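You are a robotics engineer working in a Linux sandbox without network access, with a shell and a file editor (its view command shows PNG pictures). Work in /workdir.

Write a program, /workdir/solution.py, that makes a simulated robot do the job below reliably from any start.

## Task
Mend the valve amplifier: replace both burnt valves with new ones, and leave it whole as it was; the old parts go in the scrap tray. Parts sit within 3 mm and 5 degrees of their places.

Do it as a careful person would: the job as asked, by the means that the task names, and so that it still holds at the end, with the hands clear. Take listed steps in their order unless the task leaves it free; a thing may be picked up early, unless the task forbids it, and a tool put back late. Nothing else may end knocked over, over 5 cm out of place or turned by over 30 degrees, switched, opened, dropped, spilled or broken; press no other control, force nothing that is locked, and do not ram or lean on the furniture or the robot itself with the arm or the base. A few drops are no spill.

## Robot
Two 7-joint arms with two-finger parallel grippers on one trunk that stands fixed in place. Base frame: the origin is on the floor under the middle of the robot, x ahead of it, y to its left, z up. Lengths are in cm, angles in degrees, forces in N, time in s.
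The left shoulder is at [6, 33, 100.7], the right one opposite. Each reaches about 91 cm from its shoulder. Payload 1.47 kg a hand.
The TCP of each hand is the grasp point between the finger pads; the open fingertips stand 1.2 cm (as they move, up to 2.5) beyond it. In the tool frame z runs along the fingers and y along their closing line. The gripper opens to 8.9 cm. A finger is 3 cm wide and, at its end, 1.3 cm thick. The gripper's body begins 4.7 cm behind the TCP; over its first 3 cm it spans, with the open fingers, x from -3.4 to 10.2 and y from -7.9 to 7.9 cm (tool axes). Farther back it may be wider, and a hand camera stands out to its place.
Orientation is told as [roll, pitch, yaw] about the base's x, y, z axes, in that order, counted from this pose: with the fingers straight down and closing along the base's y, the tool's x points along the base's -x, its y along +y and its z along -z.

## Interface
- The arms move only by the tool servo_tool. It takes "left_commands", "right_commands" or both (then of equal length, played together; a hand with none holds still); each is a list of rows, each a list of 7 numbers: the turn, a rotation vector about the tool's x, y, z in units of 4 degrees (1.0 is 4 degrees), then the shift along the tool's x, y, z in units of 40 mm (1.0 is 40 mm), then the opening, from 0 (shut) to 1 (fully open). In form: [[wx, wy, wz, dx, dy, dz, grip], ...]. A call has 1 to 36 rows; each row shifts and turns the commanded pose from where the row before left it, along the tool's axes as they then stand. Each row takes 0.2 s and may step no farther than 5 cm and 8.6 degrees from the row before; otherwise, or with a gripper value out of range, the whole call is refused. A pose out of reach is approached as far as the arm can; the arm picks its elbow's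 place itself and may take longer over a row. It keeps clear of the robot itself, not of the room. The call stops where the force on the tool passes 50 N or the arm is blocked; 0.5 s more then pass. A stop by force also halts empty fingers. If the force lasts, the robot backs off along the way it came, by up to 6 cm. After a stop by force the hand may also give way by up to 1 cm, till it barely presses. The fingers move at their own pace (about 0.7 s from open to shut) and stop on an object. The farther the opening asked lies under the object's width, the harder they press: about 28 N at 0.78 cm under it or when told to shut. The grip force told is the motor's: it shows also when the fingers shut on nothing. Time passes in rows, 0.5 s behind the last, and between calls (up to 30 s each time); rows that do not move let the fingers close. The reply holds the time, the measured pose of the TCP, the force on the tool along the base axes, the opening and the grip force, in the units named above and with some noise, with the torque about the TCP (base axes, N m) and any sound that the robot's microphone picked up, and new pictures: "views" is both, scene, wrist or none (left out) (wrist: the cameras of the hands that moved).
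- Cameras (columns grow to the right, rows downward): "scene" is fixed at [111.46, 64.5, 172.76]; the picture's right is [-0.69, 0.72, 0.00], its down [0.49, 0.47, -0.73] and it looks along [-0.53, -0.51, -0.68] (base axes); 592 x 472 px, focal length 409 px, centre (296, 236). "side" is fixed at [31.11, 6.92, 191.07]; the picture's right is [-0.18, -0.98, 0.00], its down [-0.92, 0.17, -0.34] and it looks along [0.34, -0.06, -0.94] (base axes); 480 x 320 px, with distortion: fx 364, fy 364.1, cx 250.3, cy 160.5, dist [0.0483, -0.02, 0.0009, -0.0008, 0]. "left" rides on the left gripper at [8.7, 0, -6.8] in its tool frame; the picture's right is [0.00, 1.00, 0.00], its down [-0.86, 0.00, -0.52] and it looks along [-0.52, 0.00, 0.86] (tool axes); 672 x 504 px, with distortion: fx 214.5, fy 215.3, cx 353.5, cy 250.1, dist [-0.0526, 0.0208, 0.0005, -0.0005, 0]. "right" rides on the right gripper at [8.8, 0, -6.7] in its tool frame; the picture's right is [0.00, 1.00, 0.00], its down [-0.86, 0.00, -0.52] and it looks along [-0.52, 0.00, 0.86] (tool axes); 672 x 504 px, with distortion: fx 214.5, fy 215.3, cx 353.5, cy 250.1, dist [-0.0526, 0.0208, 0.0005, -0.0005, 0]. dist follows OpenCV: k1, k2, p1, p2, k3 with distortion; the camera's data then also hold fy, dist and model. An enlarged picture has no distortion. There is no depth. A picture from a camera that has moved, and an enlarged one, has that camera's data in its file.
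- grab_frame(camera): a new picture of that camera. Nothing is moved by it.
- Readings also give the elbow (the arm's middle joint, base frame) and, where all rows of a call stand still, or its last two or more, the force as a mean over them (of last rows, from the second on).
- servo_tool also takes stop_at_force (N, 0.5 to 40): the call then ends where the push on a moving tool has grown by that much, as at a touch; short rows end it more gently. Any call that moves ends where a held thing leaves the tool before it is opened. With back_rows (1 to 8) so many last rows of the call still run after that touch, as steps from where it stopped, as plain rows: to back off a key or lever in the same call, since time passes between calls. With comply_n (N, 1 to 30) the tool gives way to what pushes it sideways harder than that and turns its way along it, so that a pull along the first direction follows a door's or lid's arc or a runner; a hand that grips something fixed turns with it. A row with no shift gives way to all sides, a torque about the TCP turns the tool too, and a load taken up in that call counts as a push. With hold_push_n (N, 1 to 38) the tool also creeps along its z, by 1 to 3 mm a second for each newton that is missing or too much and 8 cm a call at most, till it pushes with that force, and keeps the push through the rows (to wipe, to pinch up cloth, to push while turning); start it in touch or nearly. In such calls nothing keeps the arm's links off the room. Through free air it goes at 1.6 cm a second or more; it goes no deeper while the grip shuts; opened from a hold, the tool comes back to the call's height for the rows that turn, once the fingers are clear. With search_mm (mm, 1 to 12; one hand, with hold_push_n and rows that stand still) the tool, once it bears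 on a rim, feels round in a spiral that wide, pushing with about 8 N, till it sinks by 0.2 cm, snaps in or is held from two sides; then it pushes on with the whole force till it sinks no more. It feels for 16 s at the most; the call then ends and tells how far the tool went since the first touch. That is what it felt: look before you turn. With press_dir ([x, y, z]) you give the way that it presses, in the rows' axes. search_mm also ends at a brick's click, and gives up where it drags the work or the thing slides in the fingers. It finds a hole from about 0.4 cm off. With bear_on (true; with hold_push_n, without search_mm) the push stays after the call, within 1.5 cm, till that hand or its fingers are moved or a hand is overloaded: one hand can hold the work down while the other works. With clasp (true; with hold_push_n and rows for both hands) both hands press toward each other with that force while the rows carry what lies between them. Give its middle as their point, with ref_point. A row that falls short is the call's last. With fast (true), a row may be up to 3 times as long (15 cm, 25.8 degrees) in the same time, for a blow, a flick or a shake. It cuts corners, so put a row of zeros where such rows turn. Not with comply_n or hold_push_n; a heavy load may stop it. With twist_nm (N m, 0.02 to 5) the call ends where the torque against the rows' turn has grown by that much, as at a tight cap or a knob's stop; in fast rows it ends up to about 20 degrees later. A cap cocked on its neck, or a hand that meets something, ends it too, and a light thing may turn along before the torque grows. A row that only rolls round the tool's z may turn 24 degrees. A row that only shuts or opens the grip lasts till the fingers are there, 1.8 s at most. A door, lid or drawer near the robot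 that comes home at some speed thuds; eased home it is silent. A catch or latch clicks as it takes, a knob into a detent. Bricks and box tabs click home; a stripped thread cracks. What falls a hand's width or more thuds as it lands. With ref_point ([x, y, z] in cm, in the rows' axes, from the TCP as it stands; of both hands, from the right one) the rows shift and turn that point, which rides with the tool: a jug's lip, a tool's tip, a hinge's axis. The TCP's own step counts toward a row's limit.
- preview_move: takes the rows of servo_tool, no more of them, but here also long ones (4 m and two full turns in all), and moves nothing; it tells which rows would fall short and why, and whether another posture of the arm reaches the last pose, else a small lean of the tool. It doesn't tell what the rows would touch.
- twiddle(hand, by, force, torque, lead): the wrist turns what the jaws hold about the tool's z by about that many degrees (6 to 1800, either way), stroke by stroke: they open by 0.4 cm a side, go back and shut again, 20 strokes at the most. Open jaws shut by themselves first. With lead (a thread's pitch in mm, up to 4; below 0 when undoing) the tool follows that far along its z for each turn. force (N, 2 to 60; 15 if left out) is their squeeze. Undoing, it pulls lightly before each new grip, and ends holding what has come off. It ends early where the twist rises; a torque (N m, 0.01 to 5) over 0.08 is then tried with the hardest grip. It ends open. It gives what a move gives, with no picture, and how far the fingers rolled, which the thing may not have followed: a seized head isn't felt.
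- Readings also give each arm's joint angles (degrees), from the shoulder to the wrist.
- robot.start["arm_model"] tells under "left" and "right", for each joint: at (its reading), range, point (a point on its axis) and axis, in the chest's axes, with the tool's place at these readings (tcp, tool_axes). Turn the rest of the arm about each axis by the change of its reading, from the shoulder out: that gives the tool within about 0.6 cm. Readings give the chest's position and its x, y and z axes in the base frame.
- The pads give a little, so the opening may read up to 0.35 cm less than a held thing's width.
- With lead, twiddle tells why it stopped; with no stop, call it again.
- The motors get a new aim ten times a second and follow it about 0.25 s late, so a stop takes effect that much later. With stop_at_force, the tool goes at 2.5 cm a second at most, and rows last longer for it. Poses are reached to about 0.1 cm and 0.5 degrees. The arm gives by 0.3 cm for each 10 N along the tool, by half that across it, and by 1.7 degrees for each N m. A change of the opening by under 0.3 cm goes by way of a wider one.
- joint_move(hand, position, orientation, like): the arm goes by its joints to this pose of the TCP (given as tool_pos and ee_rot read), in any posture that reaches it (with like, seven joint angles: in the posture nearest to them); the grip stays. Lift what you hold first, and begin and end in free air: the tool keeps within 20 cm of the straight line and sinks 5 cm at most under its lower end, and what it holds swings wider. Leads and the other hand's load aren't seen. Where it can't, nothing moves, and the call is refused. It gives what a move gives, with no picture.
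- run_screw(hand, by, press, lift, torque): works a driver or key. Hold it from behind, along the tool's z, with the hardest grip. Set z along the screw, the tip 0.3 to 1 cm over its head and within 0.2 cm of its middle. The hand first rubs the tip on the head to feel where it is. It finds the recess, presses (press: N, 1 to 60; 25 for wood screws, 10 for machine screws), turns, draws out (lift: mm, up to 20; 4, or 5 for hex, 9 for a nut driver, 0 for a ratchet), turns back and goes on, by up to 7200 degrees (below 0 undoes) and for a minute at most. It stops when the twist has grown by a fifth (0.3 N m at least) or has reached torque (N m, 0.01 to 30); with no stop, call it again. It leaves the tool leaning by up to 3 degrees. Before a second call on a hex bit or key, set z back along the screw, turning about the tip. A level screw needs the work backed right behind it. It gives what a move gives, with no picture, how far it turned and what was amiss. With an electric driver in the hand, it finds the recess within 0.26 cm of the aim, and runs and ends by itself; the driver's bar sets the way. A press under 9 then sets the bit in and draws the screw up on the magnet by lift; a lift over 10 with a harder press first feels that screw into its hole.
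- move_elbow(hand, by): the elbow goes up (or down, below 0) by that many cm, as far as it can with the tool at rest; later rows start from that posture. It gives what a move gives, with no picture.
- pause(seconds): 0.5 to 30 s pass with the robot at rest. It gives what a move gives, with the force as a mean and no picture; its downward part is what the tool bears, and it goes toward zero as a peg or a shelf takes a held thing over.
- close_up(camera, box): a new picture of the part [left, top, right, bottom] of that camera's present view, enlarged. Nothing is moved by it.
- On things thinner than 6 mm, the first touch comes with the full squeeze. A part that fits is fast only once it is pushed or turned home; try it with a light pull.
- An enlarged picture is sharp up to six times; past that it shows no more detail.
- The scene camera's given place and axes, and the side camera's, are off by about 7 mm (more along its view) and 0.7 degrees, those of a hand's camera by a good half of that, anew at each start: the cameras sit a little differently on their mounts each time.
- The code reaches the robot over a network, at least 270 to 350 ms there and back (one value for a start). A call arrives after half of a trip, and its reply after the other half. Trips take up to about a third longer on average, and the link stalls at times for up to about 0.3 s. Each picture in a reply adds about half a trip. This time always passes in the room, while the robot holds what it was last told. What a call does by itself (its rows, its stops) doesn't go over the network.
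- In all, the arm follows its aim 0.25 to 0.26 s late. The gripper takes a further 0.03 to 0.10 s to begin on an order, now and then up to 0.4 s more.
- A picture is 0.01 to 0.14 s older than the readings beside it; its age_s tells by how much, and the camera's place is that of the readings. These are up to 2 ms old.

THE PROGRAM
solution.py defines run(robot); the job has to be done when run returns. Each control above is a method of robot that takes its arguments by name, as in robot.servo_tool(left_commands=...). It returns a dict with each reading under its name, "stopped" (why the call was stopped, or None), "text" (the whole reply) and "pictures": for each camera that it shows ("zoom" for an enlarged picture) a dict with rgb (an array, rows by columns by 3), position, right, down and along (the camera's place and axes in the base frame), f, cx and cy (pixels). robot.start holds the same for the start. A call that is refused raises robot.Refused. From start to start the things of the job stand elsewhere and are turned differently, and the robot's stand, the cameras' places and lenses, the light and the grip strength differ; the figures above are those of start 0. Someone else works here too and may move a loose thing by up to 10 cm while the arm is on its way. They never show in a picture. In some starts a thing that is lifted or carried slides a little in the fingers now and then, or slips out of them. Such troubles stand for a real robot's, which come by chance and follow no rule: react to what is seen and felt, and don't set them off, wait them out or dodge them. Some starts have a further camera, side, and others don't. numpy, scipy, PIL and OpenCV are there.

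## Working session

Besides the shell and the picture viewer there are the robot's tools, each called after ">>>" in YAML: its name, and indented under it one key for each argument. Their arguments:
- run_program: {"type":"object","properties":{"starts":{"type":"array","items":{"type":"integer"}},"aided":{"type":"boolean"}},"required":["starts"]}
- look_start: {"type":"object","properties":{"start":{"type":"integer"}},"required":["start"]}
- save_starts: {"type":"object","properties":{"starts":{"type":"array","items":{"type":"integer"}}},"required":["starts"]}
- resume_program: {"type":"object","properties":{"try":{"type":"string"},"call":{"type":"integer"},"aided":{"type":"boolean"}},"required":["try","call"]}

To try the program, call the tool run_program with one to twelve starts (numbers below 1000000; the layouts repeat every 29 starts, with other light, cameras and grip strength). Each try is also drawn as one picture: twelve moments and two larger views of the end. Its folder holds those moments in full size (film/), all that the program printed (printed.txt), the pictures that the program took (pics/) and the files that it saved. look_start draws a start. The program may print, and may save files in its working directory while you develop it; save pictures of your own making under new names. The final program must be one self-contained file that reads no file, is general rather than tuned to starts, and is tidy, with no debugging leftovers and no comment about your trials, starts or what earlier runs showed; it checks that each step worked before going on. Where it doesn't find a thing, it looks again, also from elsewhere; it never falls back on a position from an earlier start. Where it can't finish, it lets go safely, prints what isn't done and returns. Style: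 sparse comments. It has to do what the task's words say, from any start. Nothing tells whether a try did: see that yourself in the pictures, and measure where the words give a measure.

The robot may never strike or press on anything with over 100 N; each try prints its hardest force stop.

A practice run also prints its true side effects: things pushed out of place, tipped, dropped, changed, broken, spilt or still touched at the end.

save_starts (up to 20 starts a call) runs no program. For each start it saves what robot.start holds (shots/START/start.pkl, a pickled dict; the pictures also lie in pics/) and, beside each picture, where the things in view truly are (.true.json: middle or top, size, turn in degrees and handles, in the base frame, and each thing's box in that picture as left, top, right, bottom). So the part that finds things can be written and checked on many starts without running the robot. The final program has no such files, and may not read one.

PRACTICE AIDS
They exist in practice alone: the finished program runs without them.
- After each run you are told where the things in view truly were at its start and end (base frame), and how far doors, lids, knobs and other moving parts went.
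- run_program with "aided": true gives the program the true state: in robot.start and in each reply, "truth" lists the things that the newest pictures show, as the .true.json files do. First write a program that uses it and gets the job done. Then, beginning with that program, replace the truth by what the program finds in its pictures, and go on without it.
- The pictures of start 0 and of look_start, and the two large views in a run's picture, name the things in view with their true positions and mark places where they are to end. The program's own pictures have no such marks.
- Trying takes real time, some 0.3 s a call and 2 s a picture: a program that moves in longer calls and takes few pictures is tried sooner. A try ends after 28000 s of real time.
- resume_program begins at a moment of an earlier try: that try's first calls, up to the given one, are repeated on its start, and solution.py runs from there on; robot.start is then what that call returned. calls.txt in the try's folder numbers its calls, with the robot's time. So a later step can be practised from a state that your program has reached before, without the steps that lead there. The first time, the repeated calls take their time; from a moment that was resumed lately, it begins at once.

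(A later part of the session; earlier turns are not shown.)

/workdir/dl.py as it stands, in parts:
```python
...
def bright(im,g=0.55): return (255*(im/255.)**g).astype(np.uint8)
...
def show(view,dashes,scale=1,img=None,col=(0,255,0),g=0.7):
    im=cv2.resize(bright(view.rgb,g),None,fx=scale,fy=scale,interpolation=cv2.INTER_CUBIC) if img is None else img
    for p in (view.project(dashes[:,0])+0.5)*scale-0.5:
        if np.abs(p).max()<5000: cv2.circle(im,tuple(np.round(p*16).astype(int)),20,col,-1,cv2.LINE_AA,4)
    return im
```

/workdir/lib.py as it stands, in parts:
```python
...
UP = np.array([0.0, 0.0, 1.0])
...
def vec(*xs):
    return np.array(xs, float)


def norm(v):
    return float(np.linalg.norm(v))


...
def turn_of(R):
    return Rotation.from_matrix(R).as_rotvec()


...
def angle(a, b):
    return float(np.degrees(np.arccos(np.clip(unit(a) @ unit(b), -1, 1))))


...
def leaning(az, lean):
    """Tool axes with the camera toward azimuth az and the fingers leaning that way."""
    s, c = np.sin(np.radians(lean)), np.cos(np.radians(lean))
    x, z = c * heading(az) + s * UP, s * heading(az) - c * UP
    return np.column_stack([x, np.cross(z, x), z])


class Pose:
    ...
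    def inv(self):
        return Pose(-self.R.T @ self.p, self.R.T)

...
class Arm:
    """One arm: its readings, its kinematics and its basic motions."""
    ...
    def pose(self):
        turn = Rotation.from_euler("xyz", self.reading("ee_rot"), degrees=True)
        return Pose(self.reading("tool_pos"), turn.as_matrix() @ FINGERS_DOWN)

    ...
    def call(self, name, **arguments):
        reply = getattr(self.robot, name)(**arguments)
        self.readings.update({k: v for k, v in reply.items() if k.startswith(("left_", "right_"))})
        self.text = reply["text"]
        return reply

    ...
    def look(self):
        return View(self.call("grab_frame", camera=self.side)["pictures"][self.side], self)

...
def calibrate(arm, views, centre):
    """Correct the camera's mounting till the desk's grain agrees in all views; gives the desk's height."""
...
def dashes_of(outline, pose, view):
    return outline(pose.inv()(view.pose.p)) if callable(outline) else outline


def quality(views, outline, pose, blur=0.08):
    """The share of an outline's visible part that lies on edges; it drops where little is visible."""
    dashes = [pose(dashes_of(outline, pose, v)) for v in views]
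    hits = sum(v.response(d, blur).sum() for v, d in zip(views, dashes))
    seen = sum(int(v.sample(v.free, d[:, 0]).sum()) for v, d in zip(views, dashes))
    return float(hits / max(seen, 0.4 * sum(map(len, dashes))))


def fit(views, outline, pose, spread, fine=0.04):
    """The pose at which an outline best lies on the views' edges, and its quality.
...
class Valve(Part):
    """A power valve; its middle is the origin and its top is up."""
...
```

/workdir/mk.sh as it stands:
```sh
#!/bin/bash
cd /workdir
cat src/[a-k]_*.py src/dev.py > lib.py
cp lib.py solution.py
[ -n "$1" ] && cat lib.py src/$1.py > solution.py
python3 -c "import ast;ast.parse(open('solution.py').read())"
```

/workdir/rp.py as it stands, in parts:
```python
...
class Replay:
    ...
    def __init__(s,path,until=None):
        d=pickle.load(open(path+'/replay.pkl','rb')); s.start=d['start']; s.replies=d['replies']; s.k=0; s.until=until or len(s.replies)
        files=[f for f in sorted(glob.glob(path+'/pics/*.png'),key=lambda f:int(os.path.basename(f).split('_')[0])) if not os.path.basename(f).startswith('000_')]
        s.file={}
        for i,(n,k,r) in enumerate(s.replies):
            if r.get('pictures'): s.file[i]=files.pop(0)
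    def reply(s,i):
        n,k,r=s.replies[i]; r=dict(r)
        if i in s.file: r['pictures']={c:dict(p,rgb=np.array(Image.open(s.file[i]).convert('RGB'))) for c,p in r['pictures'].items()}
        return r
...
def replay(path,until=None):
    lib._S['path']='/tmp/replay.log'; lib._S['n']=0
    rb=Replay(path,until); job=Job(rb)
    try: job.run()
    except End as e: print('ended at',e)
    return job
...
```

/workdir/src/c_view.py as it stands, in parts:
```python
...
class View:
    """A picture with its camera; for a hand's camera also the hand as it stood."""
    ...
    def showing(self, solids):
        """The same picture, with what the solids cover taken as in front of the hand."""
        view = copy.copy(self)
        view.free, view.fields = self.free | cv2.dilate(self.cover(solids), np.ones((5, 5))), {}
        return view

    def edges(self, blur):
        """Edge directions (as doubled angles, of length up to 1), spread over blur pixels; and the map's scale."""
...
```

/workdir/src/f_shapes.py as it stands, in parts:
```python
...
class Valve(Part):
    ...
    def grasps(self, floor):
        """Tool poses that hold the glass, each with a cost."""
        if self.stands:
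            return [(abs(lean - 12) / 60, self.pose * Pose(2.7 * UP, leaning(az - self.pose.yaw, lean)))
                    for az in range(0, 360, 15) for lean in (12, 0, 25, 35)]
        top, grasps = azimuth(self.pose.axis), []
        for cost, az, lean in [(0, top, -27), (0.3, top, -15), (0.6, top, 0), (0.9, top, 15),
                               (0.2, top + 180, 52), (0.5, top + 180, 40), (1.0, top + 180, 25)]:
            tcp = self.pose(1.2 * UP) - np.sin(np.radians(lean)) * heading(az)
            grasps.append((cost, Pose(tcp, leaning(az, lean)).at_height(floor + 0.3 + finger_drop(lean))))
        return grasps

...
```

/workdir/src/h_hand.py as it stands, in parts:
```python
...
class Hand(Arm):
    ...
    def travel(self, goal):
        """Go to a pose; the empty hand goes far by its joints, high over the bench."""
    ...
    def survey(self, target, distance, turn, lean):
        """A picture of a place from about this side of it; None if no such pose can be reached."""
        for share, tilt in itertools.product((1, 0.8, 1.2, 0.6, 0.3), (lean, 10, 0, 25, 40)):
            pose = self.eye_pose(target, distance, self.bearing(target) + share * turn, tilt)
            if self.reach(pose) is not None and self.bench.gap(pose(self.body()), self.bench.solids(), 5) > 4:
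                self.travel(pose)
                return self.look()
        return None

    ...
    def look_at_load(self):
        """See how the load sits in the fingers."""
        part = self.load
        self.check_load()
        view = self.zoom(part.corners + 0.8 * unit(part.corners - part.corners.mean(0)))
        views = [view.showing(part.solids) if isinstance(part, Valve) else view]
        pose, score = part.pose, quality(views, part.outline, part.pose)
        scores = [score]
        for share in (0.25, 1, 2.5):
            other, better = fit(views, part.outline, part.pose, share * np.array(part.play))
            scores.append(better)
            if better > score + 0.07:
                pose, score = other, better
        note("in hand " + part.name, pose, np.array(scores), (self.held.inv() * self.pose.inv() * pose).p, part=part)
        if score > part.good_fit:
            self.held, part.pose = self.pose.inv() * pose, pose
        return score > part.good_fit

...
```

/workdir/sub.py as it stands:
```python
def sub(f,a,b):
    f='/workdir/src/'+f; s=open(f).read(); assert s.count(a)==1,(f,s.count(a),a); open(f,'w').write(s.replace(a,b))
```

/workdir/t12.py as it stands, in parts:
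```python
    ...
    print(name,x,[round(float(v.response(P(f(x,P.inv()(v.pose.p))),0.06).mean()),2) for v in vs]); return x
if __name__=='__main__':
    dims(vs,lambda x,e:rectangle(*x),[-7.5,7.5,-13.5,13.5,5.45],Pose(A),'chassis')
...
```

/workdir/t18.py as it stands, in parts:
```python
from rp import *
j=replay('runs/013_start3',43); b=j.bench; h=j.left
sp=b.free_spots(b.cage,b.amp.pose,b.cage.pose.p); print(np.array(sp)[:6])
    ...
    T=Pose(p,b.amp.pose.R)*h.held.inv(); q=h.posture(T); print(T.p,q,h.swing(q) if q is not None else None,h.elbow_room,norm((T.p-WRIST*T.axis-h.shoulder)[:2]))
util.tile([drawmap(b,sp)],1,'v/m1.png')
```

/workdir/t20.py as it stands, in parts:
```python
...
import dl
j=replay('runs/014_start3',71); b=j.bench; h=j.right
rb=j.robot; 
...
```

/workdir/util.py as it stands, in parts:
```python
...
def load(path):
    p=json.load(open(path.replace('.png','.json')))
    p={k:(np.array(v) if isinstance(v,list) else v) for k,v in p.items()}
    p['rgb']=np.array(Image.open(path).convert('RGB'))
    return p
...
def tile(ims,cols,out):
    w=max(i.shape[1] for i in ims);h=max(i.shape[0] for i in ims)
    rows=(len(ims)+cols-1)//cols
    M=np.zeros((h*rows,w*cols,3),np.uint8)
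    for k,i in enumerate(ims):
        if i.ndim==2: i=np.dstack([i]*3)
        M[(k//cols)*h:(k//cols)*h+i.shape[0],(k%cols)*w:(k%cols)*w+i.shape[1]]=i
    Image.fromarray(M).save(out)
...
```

>>> run_program:
  starts: [3]
  aided: true

```text
start 3: the program ran to its end; ended at 533 s after 338 calls; force stops 0; side effects: power valve is still touched; picture: runs/015_start3/film.png
truly, at the start (base frame, cm): valve cage middle [41.6, -7.0, 86.2], turned -90.0 degrees; small valve middle [41.6, 1.1, 83.0], turned -90.0 degrees; small valve middle [41.6, -3.6, 83.0], turned -90.0 degrees; power valve middle [48.0, 15.7, 79.5], turned 28.0 degrees; power valve middle [44.8, 25.9, 79.5], turned 161.0 degrees; burnt valve middle [41.6, -9.0, 83.9], turned -90.0 degrees; burnt valve middle [41.6, -14.5, 83.9], turned -90.0 degrees; scrap tray top [43.0, -31.5, 75.4], turned -90.0 degrees; valve holder middle [39.0, 18.0, 76.3], turned -90.0 degrees; valve amplifier treble knob middle [36.5, -13.2, 77.6], turned to 150.0 degrees (shut 0.0, open 300.0); valve amplifier middle [44.8, -7.0, 80.8], turned -90.0 degrees; valve amplifier bass knob middle [36.5, -9.1, 77.6], turned to 150.0 degrees (shut 0.0, open 300.0); scrap tray middle [43.0, -31.5, 76.5], turned -90.0 degrees; valve amplifier gain knob middle [36.5, -4.9, 77.6], turned to 150.0 degrees (shut 0.0, open 300.0); straight instrument plug middle [59.0, 23.3, 75.6], turned 0.0 degrees; instrument cord middle [67.5, -7.6, 75.3]
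truly, at the end (base frame, cm): valve cage middle [40.9, 54.0, 80.7], turned -90.0 degrees; small valve middle [41.6, 1.1, 83.0], turned -90.0 degrees; small valve middle [41.6, -3.6, 83.0], turned -90.0 degrees; power valve middle [58.6, -33.9, 83.9], turned 4.0 degrees; power valve middle [44.8, 25.9, 79.5], turned 161.0 degrees; burnt valve middle [43.0, -28.9, 79.9], turned -75.0 degrees; burnt valve middle [43.0, -34.1, 79.9], turned -165.0 degrees; scrap tray top [43.0, -31.5, 75.4], turned -90.0 degrees; scrap tray middle [43.0, -31.5, 76.5], turned -90.0 degrees; instrument cord middle [67.5, -7.6, 75.3]; valve amplifier middle [44.8, -7.0, 80.8], turned -90.0 degrees; valve amplifier treble knob middle [36.5, -13.2, 77.6], turned to 150.0 degrees (shut 0.0, open 300.0); valve amplifier bass knob middle [36.5, -9.1, 77.6], turned to 150.0 degrees (shut 0.0, open 300.0); valve amplifier gain knob middle [36.5, -4.9, 77.6], turned to 150.0 degrees (shut 0.0, open 300.0); leaflet middle [94.4, -18.9, 88.3], turned -96.0 degrees
truly, parts that move: valve amplifier treble knob turns from 0 (shut) to 300 (open) degrees: 150 at the start, 150 to 150 on the way, 150 at the end; valve amplifier bass knob turns from 0 (shut) to 300 (open) degrees: 150 at the start, 150 to 150 on the way, 150 at the end; valve amplifier gain knob turns from 0 (shut) to 300 (open) degrees: 150 at the start, 150 to 150 on the way, 150 at the end; amplifier treble knob turns from 0 (shut) to 300 (open) degrees: 150 at the start, 150 to 150 on the way, 150 at the end; channel four fader slides from 0 (shut) to 56 (open) mm: -0 at the start, -0 to -0 on the way, -0 at the end; channel three fader slides from 0 (shut) to 56 (open) mm: 28 at the start, 28 to 28 on the way, 28 at the end; channel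 two fader slides from 0 (shut) to 56 (open) mm: -0 at the start, -0 to -0 on the way, -0 at the end; channel one fader slides from 0 (shut) to 56 (open) mm: 4 at the start, 4 to 4 on the way, 4 at the end
fitting new valve 1: the valve did not go home
fitting new valve 1: the valve did not go home
fitting new valve 1: the valve did not go home
fitting new valve 1: the valve did not go home
fitting new valve 1: the valve did not go home
fitting new valve 1: the valve did not go home
fitting new valve 1: the valve did not go home
fitting new valve 1: the valve did not go home
clearing the left hand: the new valve did not come to rest where it should
clearing the left hand: the new valve did not come to rest where it should
clearing the left hand: the new valve did not come to rest where it should
clearing the left hand: the new valve did not come to rest where it should
clearing the left hand: the new valve did not come to rest where it should
clearing the left hand: the new valve did not come to rest where it should
clearing the left hand: the new valve did not come to rest where it should
clearing the left hand: the new valve did not come to rest where it should
Not done: fitting new valve 1; fitting new valve 2; putting the cage back
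```

```bash
cd /workdir && cat > lg.sh <<'E'
#!/bin/bash
# usage: lg.sh run from-pattern count
grep -v -e candidate -e ' pic ' runs/$1/log.txt | grep -m1 -A${3:-40} -e "$2" | sed -e 's/  */ /g' -e 's/true yaw/ty/' | cut -c1-190
E
chmod +x lg.sh; grep -e '# ' runs/015_start3/log.txt | grep -A22 -m1 'scrapping burnt valve 1' | sed -e 's/  */ /g' | cut -c1-170; ./lg.sh 015_start3 'fitting new valve 1' 48
```

```text
# == scrapping burnt valve 1 
# locate burnt valve [ 41.62 -14.51 84.09] yaw 0.0 tilt 0.0 az 0 0.72 ERR [ 0.02 -0.01 0.19] true yaw -90.0 tilt 0
# locate burnt valve [ 41.62 -14.6 84.09] yaw 0.0 tilt 0.0 az 0 0.69 ERR [ 0.02 -0.1 0.19] true yaw -90.0 tilt 0
# tray [ 43.01 -31.66 75.19] yaw -0.3 tilt 0.0 az -0 0.81 ERR [ 0.01 -0.16 0.19] true yaw -90.0 tilt 0
# in hand burnt valve [ 43.07 -34.37 84.62] yaw 179.9 tilt 0.3 az -46 [0.73 0.8 0.8 0.52] [-0.13 0.02 0.19] ERR [ 0.07 -0.07 0.32] true yaw -165.0 tilt 0
# lowered True [0.06 0.05 0.17] ERR [ 0.05 -0.05 0.37] true yaw -165.0 tilt 0
# locate burnt valve [ 43. -34.18 80.09] yaw 180.0 tilt 0.0 az 0 0.82 ERR [ 0. -0.08 0.19] true yaw -165.0 tilt 0
# == scrapping burnt valve 2 
# locate burnt valve [41.59 -9.02 84.09] yaw 0.0 tilt 0.0 az 0 0.76 ERR [-0.01 -0.02 0.19] true yaw -90.0 tilt 0
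# locate burnt valve [41.54 -9.12 84.09] yaw 0.0 tilt 0.0 az 0 0.7 ERR [-0.06 -0.12 0.19] true yaw -90.0 tilt 0
# tray [ 43.08 -31.52 75.19] yaw -1.1 tilt 0.0 az -0 0.87 ERR [ 0.08 -0.02 0.19] true yaw -90.0 tilt 0
# in hand burnt valve [ 43.18 -28.67 84.78] yaw -105.0 tilt 0.5 az 100 [0.7 0.77 0.74 0.66] [-0.15 0.03 0.17] ERR [-0.02 0.03 0.38] true yaw -75.0 tilt 0
# lowered True [ 0.01 -0.03 0.19] ERR [0.03 0.01 0.39] true yaw -75.0 tilt 0
# locate burnt valve [ 43.01 -28.91 80.09] yaw -104.9 tilt 0.0 az 0 0.76 ERR [ 0.01 -0.01 0.19] true yaw -75.0 tilt 0
# == checking the scrap tray 
# tray [ 43.15 -31.72 75.19] yaw 0.5 tilt 0.0 az 0 0.74 ERR [ 0.15 -0.22 0.19] true yaw -90.0 tilt 0
# locate burnt valve [ 43.04 -34.23 80.09] yaw -179.3 tilt 0.0 az 0 0.76 ERR [ 0.04 -0.13 0.19] true yaw -165.0 tilt 0
# locate burnt valve [ 43.02 -28.9 80.09] yaw -103.3 tilt 0.0 az 0 0.81 ERR [ 0.02 -0. 0.19] true yaw -75.0 tilt 0
# == fitting new valve 1 
# locate new valve [48.01 15.68 79.69] yaw 0.0 tilt 0.0 az 0 0.84 ERR [ 0.01 -0.02 0.19] true yaw 28.0 tilt 0
# locate new valve [48.03 15.69 79.69] yaw 0.0 tilt 0.0 az 0 0.73 ERR [ 0.03 -0.01 0.19] true yaw 28.0 tilt 0
# in hand new valve [48.01 15.68 82.74] yaw 164.7 tilt 0.1 az 75 [0.72 0.74 0.74 0.75] [0. 0. 0.] ERR [ 0.01 -0.02 0.24] true yaw 28.0 tilt 1
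# amp [44.8 -6.97 75.19] yaw -0.0 tilt 0.0 az -0 0.56 ERR [0. 0.03 0.22] true yaw -90.0 tilt 0
# == fitting new valve 1 
 106 t197 R servo1 [ 44.21 -30.41 96.57] az 47 tl 10 w 4.82 F[1 0 0] J3 -2 J7 -51 sw 12.0 
 107 t199 R joint [ 34.95 -33.06 118.65] az -0 tl 0 w 4.82 F[ 0 0 -1] J3 0 J7 -0 sw 11.3 
 108 t202 L joint [47.96 15.74 96.73] az -15 tl 12 w 4.58 F[0 0 0] J3 2 J7 9 sw 7.0 
 109 t204 L servo3 [47.82 15.75 88.09] az -15 tl 12 w 4.75 F[0 1 1] J3 2 J7 10 sw 5.6 
# locate new valve [48.01 15.68 79.69] yaw 0.0 tilt 0.0 az 0 0.84 ERR [ 0.01 -0.02 0.19] ty 28.0 tilt 0
 111 t205 L servo1 [47.9 15.69 88.11] az -15 tl 12 w 4.75 F[1 0 0] J3 2 J7 10 sw 5.6 
 112 t208 L servo12 [47.95 15.72 82.27] az -15 tl 12 w 4.75 F[0 0 0] J3 2 J7 12 sw 4.8 {'stop_at_force': 5} 
# locate new valve [48.03 15.69 79.69] yaw 0.0 tilt 0.0 az 0 0.73 ERR [ 0.03 -0.01 0.19] ty 28.0 tilt 0
 114 t210 L servo1 [47.96 15.71 82.3 ] az -15 tl 12 w 4.75 F[ 1 1 -1] J3 2 J7 12 sw 4.8 
 115 t212 L servo1 [48.15 15.7 82.4 ] az -15 tl 12 w 4.75 F[0 0 0] J3 2 J7 12 sw 4.8 
 116 t213 L servo1 [48.14 15.7 82.4 ] az -15 tl 12 w 2.88 F[0 1 0] J3 2 J7 11 sw 4.8 
 117 t215 L servo5 [48.11 15.66 85.45] az -15 tl 12 w 2.88 F[ 0 0 -1] J3 2 J7 10 sw 5.0 
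# in hand new valve [48.01 15.68 82.74] yaw 164.7 tilt 0.1 az 75 [0.72 0.74 0.74 0.75] [0. 0. 0.] ERR [ 0.01 -0.02 0.24] ty 28.0 tilt 1
 119 t218 L servo1 [48.16 15.57 85.62] az -15 tl 12 w 2.88 F[0 0 0] J3 2 J7 10 sw 5.0 
 120 t223 L servo21 [ 41.68 -14.49 90.3 ] az -15 tl 12 w 2.88 F[0 1 0] J3 17 J7 52 sw 3.2 
# amp [44.8 -6.97 75.19] yaw -0.0 tilt 0.0 az -0 0.56 ERR [0. 0.03 0.22] ty -90.0 tilt 0
# in hand new valve [ 40.59 -13.94 84.64] yaw 165.7 tilt 29.7 az -22 [0.66 0.68 0.68 0.76] [ 1.1 -0.25 -2.94] ERR [-0.91 0.56 -2.76] ty 28.0 tilt 1
 123 t227 L servo5 [ 39.78 -13.9 91.84] az -16 tl 42 w 2.88 F[0 1 1] J3 5 J7 100 sw 4.0 
 124 t228 L servo1 [ 40.01 -13.89 91.84] az -16 tl 42 w 2.88 F[0 0 0] J3 5 J7 99 sw 4.0 
# in hand new valve [ 41.66 -14.45 86.32] yaw 164.8 tilt 0.2 az -87 [0.71 0.74 0.6 0.58] [-0. -0. -0.] ERR [ 0.46 -0.05 -2.98] ty 32.0 tilt 30
 126 t230 L servo1 [ 40. -13.89 91.84] az -16 tl 42 w 2.88 F[-1 0 -2] J3 5 J7 99 sw 4.0 
 127 t231 L servo1 [ 40. -13.88 91.82] az -16 tl 42 w 2.88 F[ 0 -1 0] J3 5 J7 101 sw 4.0 
 128 t235 L servo15 [ 40.09 -13.92 88.74] az -16 tl 42 w 2.88 F[0 1 0] J3 4 J7 108 sw 3.6 {'stop_at_force': 8} 
# lowered False [ 0.17 -0.03 -0.86] ERR [ 0.47 -0.1 -2.97] ty 32.0 tilt 30
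 129 t236 L servo3 [ 40.02 -13.95 87.35] az -16 tl 42 w 2.88 F[-1 0 2] J3 4 J7 111 sw 3.4 {'hold_push_n': 12} 
# in hand new valve [ 41.71 -14.53 81.84] yaw 165.3 tilt 0.3 az 154 [0.73 0.72 0.57 0.57] [-0. 0. 0.] ERR [ 0.41 -0.03 -2.96] ty 32.0 tilt 30
# pushed [ 0.11 -0.06 -2.25] ERR [ 0.41 -0.03 -2.96] ty 32.0 tilt 30
 131 t238 L servo1 [ 40.04 -13.9 87.35] az -16 tl 42 w 2.88 F[0 0 1] J3 4 J7 111 sw 3.4 
 132 t240 L servo3 [ 40.02 -13.93 87.36] az -16 tl 42 w 2.88 F[ 0 0 -1] J3 4 J7 111 sw 3.4 
 133 t241 L servo1 [ 40.06 -13.88 87.36] az -16 tl 42 w 2.88 F[0 0 1] J3 4 J7 111 sw 3.4 
 134 t242 L servo3 [ 40.06 -13.87 87.36] az -16 tl 42 w 2.88 F[0 1 0] J3 4 J7 111 sw 3.4 
 135 t243 L servo1 [ 40.12 -13.93 87.48] az -16 tl 42 w 2.88 F[0 2 0] J3 4 J7 110 sw 3.4 
 136 t244 L servo3 [ 40.12 -13.94 87.48] az -16 tl 42 w 2.88 F[ 0 0 -1] J3 4 J7 110 sw 3.4 
 137 t246 L servo1 [ 40.06 -13.88 87.61] az -16 tl 42 w 2.88 F[0 0 0] J3 4 J7 110 sw 3.4 
 138 t247 L servo3 [ 40.06 -13.88 87.59] az -16 tl 42 w 2.88 F[ 0 0 -1] J3 4 J7 110 sw 3.4 
 139 t248 L servo1 [ 40.06 -13.87 87.68] az -16 tl 42 w 2.88 F[-1 -1 0] J3 4 J7 110 sw 3.4 
 140 t249 L servo3 [ 40.06 -13.88 87.67] az -16 tl 42 w 2.88 F[0 0 0] J3 4 J7 110 sw 3.4 
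# pull [ 0.7 0.5 0.8 1. -0.2]
 141 t250 L servo1 [ 40.03 -13.99 87.36] az -16 tl 42 w 2.88 F[-1 1 4] J3 4 J7 111 sw 3.4 
 142 t253 L servo10 [ 40.08 -13.94 90.23] az -16 tl 42 w 2.88 F[ 0 0 -1] J3 5 J7 104 sw 3.8 
# !! fitting new valve 1: the valve did not go home 
# == fitting new valve 1 
 143 t255 L servo2 [ 40.07 -13.79 92.67] az -16 tl 42 w 2.88 F[ 0 -1 0] J3 6 J7 99 sw 4.1 
 144 t256 L servo4 [ 40.33 -13.38 92.87] az -31 tl 42 w 2.88 F[-1 0 1] J3 4 J7 85 sw 4.3 
# amp [44.76 -7. 75.19] yaw -0.1 tilt 0.0 az -0 0.48 ERR [-0.04 -0. 0.22] ty -90.0 tilt 0
# in hand new valve [ 41.76 -14.39 87.35] yaw 149.9 tilt 0.4 az 53 [0.72 0.69 0.53 0.52] [0. 0. 0.] ERR [ 0.46 -0.09 -2.95] ty 17.0 tilt 30
 147 t259 L servo1 [ 40.16 -13.41 91.69] az -31 tl 42 w 2.88 F[ 0 0 -1] J3 3 J7 90 sw 4.2 
 148 t260 L servo1 [ 40.12 -13.57 91.79] az -31 tl 42 w 2.88 F[ 0 0 -2] J3 4 J7 89 sw 4.1 
```

```bash
cd /workdir && cat > t19.py <<'E'
from rp import *
import dl
j=replay('runs/015_start3',121); b=j.bench; h=j.left
rb=j.robot; P=h.pose*h.held
v=View(rb.reply(121)['pictures']['zoom'],h).showing(h.load.solids)
pickle.dump((rb.reply(121)['pictures']['zoom'],dict(h.readings),h.camera.p,h.camera.R,h.held.p,h.held.R),open('/tmp/ih.pkl','wb'))
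ims=[dl.bright(v.rgb),dl.show(v,P(dashes_of(Valve.outline,P,v)))]
ims[1][v.free==0]//=2
Q,s=fit([v],Valve.outline,P,2.5*np.array(Valve.play)); print(quality([v],Valve.outline,P),s,v.focal)
ims.append(dl.show(v,Q(dashes_of(Valve.outline,Q,v))))
f,sc=v.edges(0.04*v.focal[0]/12); ims.append(cv2.resize((np.linalg.norm(f,axis=-1)*255).astype(np.uint8),v.size))
util.tile(ims,2,'v/m1.png')
E
python3 t19.py
```

```text
ended at call 122: close_up
0.6612731175476503 0.7568926564269419 [512.7 512.7]
```

View /workdir/v/m1.png

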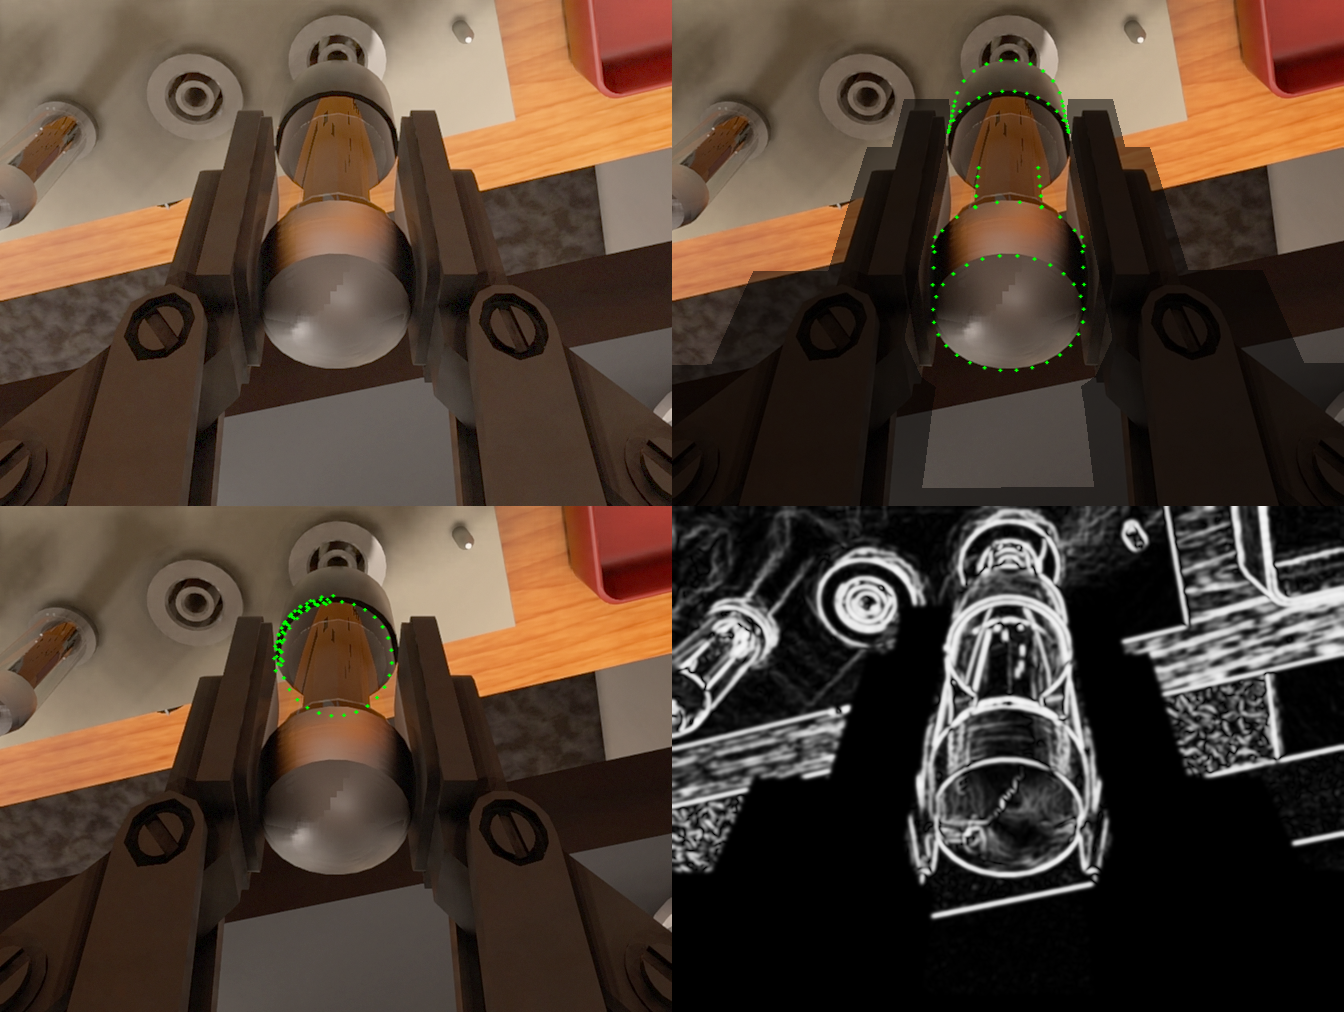

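```bash
cd /workdir && cat > t21.py <<'E'
from rp import *
import lib
def views_of(path,side,told=False):
    rb=Replay(path); rd=dict(rb.start); arm=Arm(rb,side,rd); vs=[]; cam0=arm.camera; diffs=[]
    for i,(n,k,r) in enumerate(rb.replies[:36]):
        rd.update({a:b for a,b in r.items() if a.startswith(('left_','right_'))})
        if n=='close_up': break
        if n=='grab_frame' and k['camera']==side:
            pic=rb.reply(i)['pictures'][side]; v=View(pic,arm); T=View(pic).pose
            diffs.append(np.r_[(v.pose.inv()*T).p,np.degrees(turn_of(v.pose.R.T@T.R))])
            if told: v.tool=T*cam0.inv(); v.pose=T
            vs.append(v)
    return arm,vs,np.array(diffs)
if __name__=='__main__':
  for path in ['runs/013_start3','runs/014_start3','runs/015_start3']:
    for side in ('left','right'):
        for told in (False,True):
            arm,vs,df=views_of(path,side,told); c0=arm.camera
            z=calibrate(arm,vs,vec(44.8,-7,75)); d=c0.inv()*arm.camera
            print(path[5:8],side,told,len(vs),round(z,2),arm.camera.p,np.degrees(turn_of(d.R)))
        if path.endswith('5_start3'): print(df)
E
python3 t21.py
```

```text
013 left False 5 74.96 [ 8.54  0.02 -6.11] [0.06 0.37 0.07]
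013 left True 5 74.81 [ 8.72 -0.   -5.97] [-0.01  0.31 -0.03]
013 right False 4 75.14 [ 8.2   0.21 -6.36] [ 0.27 -0.46 -0.1 ]
013 right True 4 74.9 [ 8.26  0.17 -5.96] [ 0.23 -0.65 -0.06]
014 left False 6 74.79 [ 8.7  -0.03 -5.92] [-0.12  0.45  0.09]
014 left True 6 74.87 [ 8.75  0.02 -6.  ] [-0.02  0.28 -0.04]
014 right False 4 75.08 [ 8.05  0.21 -6.05] [ 0.3  -0.51  0.07]
014 right True 4 74.85 [ 8.22  0.11 -5.79] [ 0.21 -0.53 -0.31]
015 left False 6 75.19 [ 8.61  0.   -6.19] [-0.04  0.38 -0.02]
015 left True 6 74.89 [ 8.69 -0.01 -6.03] [ 0.02  0.31 -0.01]
[[ 0.14  0.17  0.07  0.1   0.15  0.13]
 [ 0.01 -0.01 -0.01  0.02  0.11 -0.12]
 [-0.08  0.16  0.1  -0.11  0.07  0.17]
 [ 0.09  0.21  0.09 -0.05  0.27  0.06]
 [ 0.06 -0.03  0.03  0.1   0.11 -0.01]
 [ 0.03  0.22  0.1  -0.06  0.06  0.12]]
015 right False 4 75.19 [ 8.24  0.21 -6.31] [ 0.2  -0.48  0.04]
015 right True 4 74.86 [ 8.23  0.13 -5.86] [ 0.24 -0.54 -0.21]
[[ 0.01  0.29  0.14 -0.04  0.27  0.06]
 [-0.05  0.11  0.11 -0.1   0.13  0.09]
 [ 0.2   0.14  0.05  0.14  0.13  0.11]
 [-0.02  0.28  0.11 -0.03  0.15  0.08]]
```

```bash
cd /workdir && cat > t22.py <<'E'
from t21 import *
for path in ['runs/014_start3','runs/015_start3']:
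    arm,vs,df=views_of(path,'left'); print(df)
# all left pictures in 015: difference between told camera and tool reading x mount
rb=Replay('runs/015_start3'); rd=dict(rb.start); arm=Arm(rb,'left',rd); last=''
for i,(n,k,r) in enumerate(rb.replies[:135]):
    rd.update({a:b for a,b in r.items() if a.startswith(('left_','right_'))})
    if n in('grab_frame','close_up') and k['camera']=='left':
        p=list(r['pictures'].values())[0]; T=Pose(p['position'],np.column_stack([p['right'],p['down'],p['along']])); V=arm.pose*arm.camera
        print(i+1,last,T.p-V.p,np.degrees(turn_of(Rotation.from_matrix(T.R@V.R.T).as_matrix())),'age',p.get('age_s'),[a for a in r if a not in('pictures','text','truth')])
    last=n
print(rb.replies[33][2]['text']); print(rb.replies[33][2]['left_tool_pos'],rb.replies[33][2]['left_ee_rot'])
E
python3 t22.py | cut -c1-260
```

```text
[[ 0.13  0.12  0.07  0.1   0.09  0.11]
 [ 0.04 -0.01  0.02  0.05  0.06 -0.09]
 [-0.07  0.16  0.13 -0.14  0.08  0.13]
 [ 0.07  0.22  0.08  0.03  0.27 -0.06]
 [ 0.1   0.    0.1   0.08  0.09  0.09]
 [ 0.03  0.24  0.01 -0.04  0.13  0.08]]
[[ 0.14  0.17  0.07  0.1   0.15  0.13]
 [ 0.01 -0.01 -0.01  0.02  0.11 -0.12]
 [-0.08  0.16  0.1  -0.11  0.07  0.17]
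 [ 0.09  0.21  0.09 -0.05  0.27  0.06]
 [ 0.06 -0.03  0.03  0.1   0.11 -0.01]
 [ 0.03  0.22  0.1  -0.06  0.06  0.12]]
19 joint_move [-0.22  0.05 -0.05] [-0.18  0.06 -0.11] age 0.017 ['stopped', 'taken']
21 joint_move [-0.02 -0.    0.  ] [0.01 0.03 0.16] age 0.028 ['stopped', 'taken']
23 joint_move [-0.15 -0.14 -0.  ] [-0.16 -0.08 -0.11] age 0.037 ['stopped', 'taken']
25 joint_move [-0.24  0.   -0.07] [-0.24  0.15 -0.03] age 0.028 ['stopped', 'taken']
27 joint_move [-0.07  0.   -0.04] [-0.08  0.11  0.06] age 0.022 ['stopped', 'taken']
29 joint_move [-0.2  -0.13 -0.08] [-0.1   0.02 -0.11] age 0.037 ['stopped', 'taken']
34 servo_tool [-0.09  0.08 -0.05] [-0.05  0.11  0.02] age 0.036 ['stopped', '1.36 times; it has an f, cx and cy of its own']
37 servo_tool [-0.13  0.08 -0.02] [-0.07  0.1  -0.06] age 0.023 ['stopped', '1.12 times; it has an f, cx and cy of its own']
47 servo_tool [-0.14  0.11 -0.03] [-0.08  0.11 -0.05] age 0.028 ['stopped', '1.17 times; it has an f, cx and cy of its own']
53 servo_tool [-0.16  0.13 -0.05] [-0.06  0.1   0.03] age 0.048 ['stopped', '1.20 times; it has an f, cx and cy of its own']
110 servo_tool [-0.25  0.02 -0.04] [-0.23 -0.02 -0.02] age 0.025 ['stopped', '4.14 times; it has an f, cx and cy of its own']
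113 servo_tool [-0.21 -0.03 -0.02] [-0.22  0.05 -0.  ] age 0.03 ['stopped', '2.16 times; it has an f, cx and cy of its own']
118 servo_tool [-0.23 -0.01 -0.05] [-0.23  0.01 -0.04] age 0.022 ['stopped', '2.39 times; it has an f, cx and cy of its own']
121 servo_tool [-0.26 -0.03 -0.04] [-0.23  0.02 -0.04] age 0.043 ['stopped', 'taken']
122 grab_frame [-0.25 -0.01 -0.04] [-0.22  0.02 -0.03] age 0.046 ['stopped', '2.39 times; it has an f, cx and cy of its own']
125 servo_tool [-0.26 -0.01 -0.1 ] [-0.19  0.08 -0.06] age 0.048 ['stopped', '5.62 times; it has an f, cx and cy of its own']
130 servo_tool [-0.24 -0.01 -0.09] [-0.26  0.05 -0.14] age 0.041 ['stopped', '5.62 times; it has an f, cx and cy of its own']
1.36 times; it has an f, cx and cy of its ownTraceback (most recent call last):
  File "/workdir/t22.py", line 12, in <module>
    print(rb.replies[33][2]['text']); print(rb.replies[33][2]['left_tool_pos'],rb.replies[33][2]['left_ee_rot'])
                                            ~~~~~~~~~~~~~~~~~^^^^^^^^^^^^^^^^^
KeyError: 'left_tool_pos'
```

```bash
cd /workdir && python3 - <<'E'
from sub import sub
sub('h_hand.py','''                self.travel(pose)
                return self.look()''','''                self.travel(pose)
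                self.call("pause", seconds=0.6)
                return self.look()''')
sub('h_hand.py','''        for share in (0.25, 1, 2.5):
            other, better = fit(views, part.outline, part.pose, share * np.array(part.play))
            scores.append(better)
            if better > score + 0.07:
                pose, score = other, better
''','''        for share, enough in ((0.25, 1.0), (1, 0.7), (2, 0.5)):
            if score < enough:
                other, better = fit(views, part.outline, part.pose, share * np.array(part.play))
                scores.append(better)
                end_on = angle(other.axis, view.pose.p - other.p) < 12
                if better > score + 0.07 and not end_on:
                    pose, score = other, better
''')
sub('f_shapes.py','''            return [(abs(lean - 12) / 60, self.pose * Pose(2.7 * UP, leaning(az - self.pose.yaw, lean)))
                    for az in range(0, 360, 15) for lean in (12, 0, 25, 35)]''','''            return [(abs(lean) / 60, self.pose * Pose(2.7 * UP, leaning(az - self.pose.yaw, lean)))
                    for az in range(0, 360, 15) for lean in (0, 12, 25)]''')
E
./mk.sh
```

```text
(no output)
```

>>> run_program:
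  starts: [3]
  aided: true

```text
start 3: the program ran to its end; ended at 489 s after 307 calls; force stops 0; side effects: none; picture: runs/016_start3/film.png
truly, at the start (base frame, cm): valve cage middle [41.6, -7.0, 86.2], turned -90.0 degrees; small valve middle [41.6, 1.1, 83.0], turned -90.0 degrees; small valve middle [41.6, -3.6, 83.0], turned -90.0 degrees; power valve middle [48.0, 15.7, 79.5], turned 28.0 degrees; power valve middle [44.8, 25.9, 79.5], turned 161.0 degrees; burnt valve middle [41.6, -9.0, 83.9], turned -90.0 degrees; burnt valve middle [41.6, -14.5, 83.9], turned -90.0 degrees; scrap tray top [43.0, -31.5, 75.4], turned -90.0 degrees; valve holder middle [39.0, 18.0, 76.3], turned -90.0 degrees; valve amplifier treble knob middle [36.5, -13.2, 77.6], turned to 150.0 degrees (shut 0.0, open 300.0); valve amplifier middle [44.8, -7.0, 80.8], turned -90.0 degrees; valve amplifier bass knob middle [36.5, -9.1, 77.6], turned to 150.0 degrees (shut 0.0, open 300.0); scrap tray middle [43.0, -31.5, 76.5], turned -90.0 degrees; valve amplifier gain knob middle [36.5, -4.9, 77.6], turned to 150.0 degrees (shut 0.0, open 300.0); straight instrument plug middle [59.0, 23.3, 75.6], turned 0.0 degrees; instrument cord middle [67.5, -7.6, 75.3]
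truly, at the end (base frame, cm): valve cage middle [41.0, 54.1, 80.7], turned -90.0 degrees; small valve middle [41.6, 1.1, 83.0], turned -90.0 degrees; small valve middle [41.6, -3.6, 83.0], turned -90.0 degrees; power valve middle [67.0, 10.1, 79.5], turned 14.0 degrees; power valve middle [44.8, 25.9, 79.5], turned 161.0 degrees; burnt valve middle [43.3, -28.7, 79.9], turned -90.0 degrees; burnt valve middle [43.2, -34.0, 79.9], turned -91.0 degrees; scrap tray top [43.0, -31.5, 75.4], turned -90.0 degrees; scrap tray middle [43.0, -31.5, 76.5], turned -90.0 degrees
truly, parts that move: valve amplifier treble knob turns from 0 (shut) to 300 (open) degrees: 150 at the start, 150 to 150 on the way, 150 at the end; valve amplifier bass knob turns from 0 (shut) to 300 (open) degrees: 150 at the start, 150 to 150 on the way, 150 at the end; valve amplifier gain knob turns from 0 (shut) to 300 (open) degrees: 150 at the start, 150 to 150 on the way, 150 at the end; amplifier treble knob turns from 0 (shut) to 300 (open) degrees: 150 at the start, 150 to 150 on the way, 150 at the end; channel four fader slides from 0 (shut) to 56 (open) mm: -0 at the start, -0 to -0 on the way, -0 at the end; channel three fader slides from 0 (shut) to 56 (open) mm: 28 at the start, 28 to 28 on the way, 28 at the end; channel two fader slides from 0 (shut) to 56 (open) mm: -0 at the start, -0 to -0 on the way, -0 at the end; channel one fader slides from 0 (shut) to 56 (open) mm: 4 at the start, 4 to 4 on the way, 4 at the end
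fitting new valve 1: the valve did not go home
fitting new valve 1: the valve did not go home
fitting new valve 1: the valve did not go home
fitting new valve 1: the valve did not go home
fitting new valve 1: the valve did not go home
fitting new valve 1: the valve did not go home
fitting new valve 1: the valve did not go home
fitting new valve 1: the valve did not go home
Not done: fitting new valve 1; fitting new valve 2; putting the cage back
```

```bash
cd /workdir && grep '# desk' runs/016_start3/log.txt; ./lg.sh 016_start3 'fitting new valve 1' 62 | tail -52
```

```text
# desk  74.99 4 [ 8.09  0.09 -6.01]
# desk  75.13 6 [ 8.61 -0.03 -6.17]
 126 t232 L servo1 [48.11 15.68 82.35] az -15 tl 0 w 2.87 F[0 0 0] J3 1 J7 8 sw 4.5 
 127 t234 L servo5 [48.08 15.63 85.39] az -15 tl 0 w 2.87 F[0 0 0] J3 1 J7 8 sw 4.7 
# in hand new valve [48.04 15.65 82.66] yaw 164.9 tilt 0.1 az -150 [0.74 0.76] [0. 0. 0.] ERR [ 0.04 -0.05 0.16] ty 28.0 tilt 0
 129 t237 L servo1 [48.13 15.58 85.55] az -15 tl 0 w 2.87 F[-1 1 0] J3 1 J7 8 sw 4.7 
 130 t242 L servo22 [ 41.67 -14.63 90.32] az -30 tl 0 w 2.87 F[ 0 -1 0] J3 15 J7 28 sw 2.7 
# amp [44.81 -7.02 75.13] yaw -0.1 tilt 0.0 az -0 0.56 ERR [ 0.01 -0.02 0.16] ty -90.0 tilt 0
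# in hand new valve [ 41.62 -14.61 87.59] yaw 150.0 tilt 0.1 az 60 [0.65 0.67 0.67] [ 0. 0. -0.] ERR [ 0.02 -0.11 0.09] ty 13.0 tilt 0
 133 t246 L servo1 [ 41.64 -14.55 88.87] az -30 tl 0 w 2.87 F[ 0 0 -1] J3 15 J7 28 sw 2.7 
 134 t247 L servo1 [ 41.65 -14.55 89.05] az -30 tl 0 w 2.87 F[0 0 0] J3 15 J7 28 sw 2.7 
 135 t251 L servo15 [ 41.66 -14.57 86.74] az -30 tl 0 w 2.87 F[0 0 0] J3 14 J7 28 sw 2.6 {'stop_at_force': 8} stopped in row 14 (left hand): the force on the tool changed by as muc heard: sn
# lowered True [ 0.03 -0.03 -0.01] ERR [ 0.02 -0.04 0.11] ty 13.0 tilt 0
 136 t252 L servo3 [ 41.66 -14.57 86.74] az -30 tl 0 w 2.87 F[-3 5 13] J3 14 J7 29 sw 2.6 {'hold_push_n': 12} 
# in hand new valve [ 41.63 -14.55 84.01] yaw 150.0 tilt 0.2 az 177 [0.71 0.72] [-0. -0. 0.] ERR [ 0.03 -0.05 0.11] ty 13.0 tilt 0
# pushed [ 0.03 -0.04 -0.01] ERR [ 0.03 -0.05 0.11] ty 13.0 tilt 0
 138 t254 L servo1 [ 41.66 -14.57 86.74] az -30 tl 0 w 2.87 F[-1 3 11] J3 14 J7 29 sw 2.6 
 139 t255 L servo3 [ 41.66 -14.57 86.74] az -30 tl 0 w 2.87 F[-1 4 10] J3 14 J7 29 sw 2.6 
 140 t256 L servo1 [ 41.66 -14.56 86.74] az -30 tl 0 w 2.87 F[-2 4 10] J3 14 J7 29 sw 2.6 
 141 t258 L servo3 [ 41.66 -14.56 86.74] az -30 tl 0 w 2.87 F[-2 3 10] J3 14 J7 29 sw 2.6 
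 142 t259 L servo1 [ 41.66 -14.56 86.74] az -30 tl 0 w 2.87 F[-1 2 9] J3 14 J7 29 sw 2.6 
 143 t260 L servo3 [ 41.66 -14.56 86.74] az -30 tl 0 w 2.87 F[0 2 9] J3 14 J7 29 sw 2.6 
 144 t261 L servo1 [ 41.66 -14.56 86.74] az -30 tl 0 w 2.87 F[0 1 7] J3 14 J7 29 sw 2.6 
 145 t263 L servo3 [ 41.66 -14.56 86.74] az -30 tl 0 w 2.87 F[0 2 7] J3 14 J7 29 sw 2.6 
 146 t264 L servo1 [ 41.66 -14.56 86.74] az -30 tl 0 w 2.87 F[0 1 6] J3 14 J7 29 sw 2.6 
 147 t265 L servo3 [ 41.66 -14.56 86.74] az -30 tl 0 w 2.87 F[0 2 6] J3 14 J7 29 sw 2.6 
# pull [-10. -10.4 -8.8 -7.4 -6.3]
 148 t266 L servo1 [ 41.66 -14.56 86.74] az -30 tl 0 w 2.87 F[0 1 6] J3 14 J7 29 sw 2.6 
 149 t269 L servo10 [ 41.62 -14.55 89.33] az -30 tl 0 w 2.87 F[0 1 0] J3 15 J7 28 sw 2.7 heard: pop
# !! fitting new valve 1: the valve did not go home 
# == fitting new valve 1 
 150 t271 L servo1 [ 41.63 -14.53 89.5 ] az -30 tl 0 w 2.87 F[0 0 0] J3 15 J7 28 sw 2.7 
 151 t273 L servo4 [ 41.6 -14.48 89.8 ] az -45 tl 1 w 2.87 F[0 0 0] J3 17 J7 14 sw 2.8 
# amp [44.81 -6.98 75.13] yaw -0.1 tilt 0.0 az -0 0.54 ERR [0.01 0.02 0.16] ty -90.0 tilt 0
# in hand new valve [ 41.55 -14.43 87.07] yaw 135.0 tilt 0.4 az -31 [0.68 0.71 0.71] [0. 0. 0.] ERR [ 0.05 -0.03 0.07] ty -2.0 tilt 0
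 154 t276 L servo1 [ 41.54 -14.46 88.61] az -45 tl 0 w 2.87 F[0 0 0] J3 17 J7 14 sw 2.7 
 155 t277 L servo1 [ 41.63 -14.53 88.93] az -45 tl 0 w 2.87 F[ 0 -1 0] J3 17 J7 14 sw 2.7 
 156 t280 L servo15 [ 41.66 -14.59 86.75] az -45 tl 0 w 2.87 F[0 1 2] J3 17 J7 14 sw 2.6 {'stop_at_force': 8} stopped in row 14 (left hand): the force on the tool changed by as muc heard: sn
# lowered True [ 0.04 -0.09 -0. ] ERR [ 0.02 -0.05 0.12] ty -2.0 tilt 0
 157 t282 L servo3 [ 41.67 -14.6 86.75] az -45 tl 0 w 2.87 F[-4 6 13] J3 17 J7 14 sw 2.6 {'hold_push_n': 12} 
# in hand new valve [ 41.63 -14.56 84.02] yaw 134.7 tilt 0.0 az 135 [0.73 0.75] [ 0. -0. 0.] ERR [ 0.03 -0.06 0.12] ty -2.0 tilt 0
# pushed [ 0.05 -0.1 -0. ] ERR [ 0.03 -0.06 0.12] ty -2.0 tilt 0
 159 t284 L servo1 [ 41.66 -14.59 86.75] az -45 tl 0 w 2.87 F[-2 4 10] J3 17 J7 14 sw 2.6 
 160 t285 L servo3 [ 41.66 -14.59 86.75] az -45 tl 0 w 2.87 F[-2 3 11] J3 17 J7 14 sw 2.6 
 161 t286 L servo1 [ 41.66 -14.59 86.75] az -45 tl 0 w 2.87 F[-2 2 9] J3 17 J7 14 sw 2.6 
 162 t287 L servo3 [ 41.66 -14.59 86.75] az -45 tl 0 w 2.87 F[-1 2 9] J3 17 J7 14 sw 2.6 
 163 t288 L servo1 [ 41.66 -14.59 86.75] az -45 tl 0 w 2.87 F[-2 3 7] J3 17 J7 14 sw 2.6 
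 164 t290 L servo3 [ 41.66 -14.59 86.75] az -45 tl 0 w 2.87 F[-1 2 8] J3 17 J7 14 sw 2.6 
 165 t291 L servo1 [ 41.66 -14.59 86.75] az -45 tl 0 w 2.87 F[-1 1 6] J3 17 J7 14 sw 2.6 
 166 t292 L servo3 [ 41.66 -14.59 86.75] az -45 tl 0 w 2.87 F[-1 1 7] J3 17 J7 14 sw 2.6 
 167 t293 L servo1 [ 41.66 -14.59 86.75] az -45 tl 0 w 2.87 F[0 0 4] J3 17 J7 14 sw 2.6 
 168 t295 L servo3 [ 41.66 -14.59 86.75] az -45 tl 0 w 2.87 F[0 1 4] J3 17 J7 14 sw 2.6 
# pull [-11. -9.1 -8.1 -6.7 -4.5]
 169 t296 L servo1 [ 41.66 -14.59 86.75] az -45 tl 0 w 2.87 F[-1 1 4] J3 17 J7 14 sw 2.6 
```

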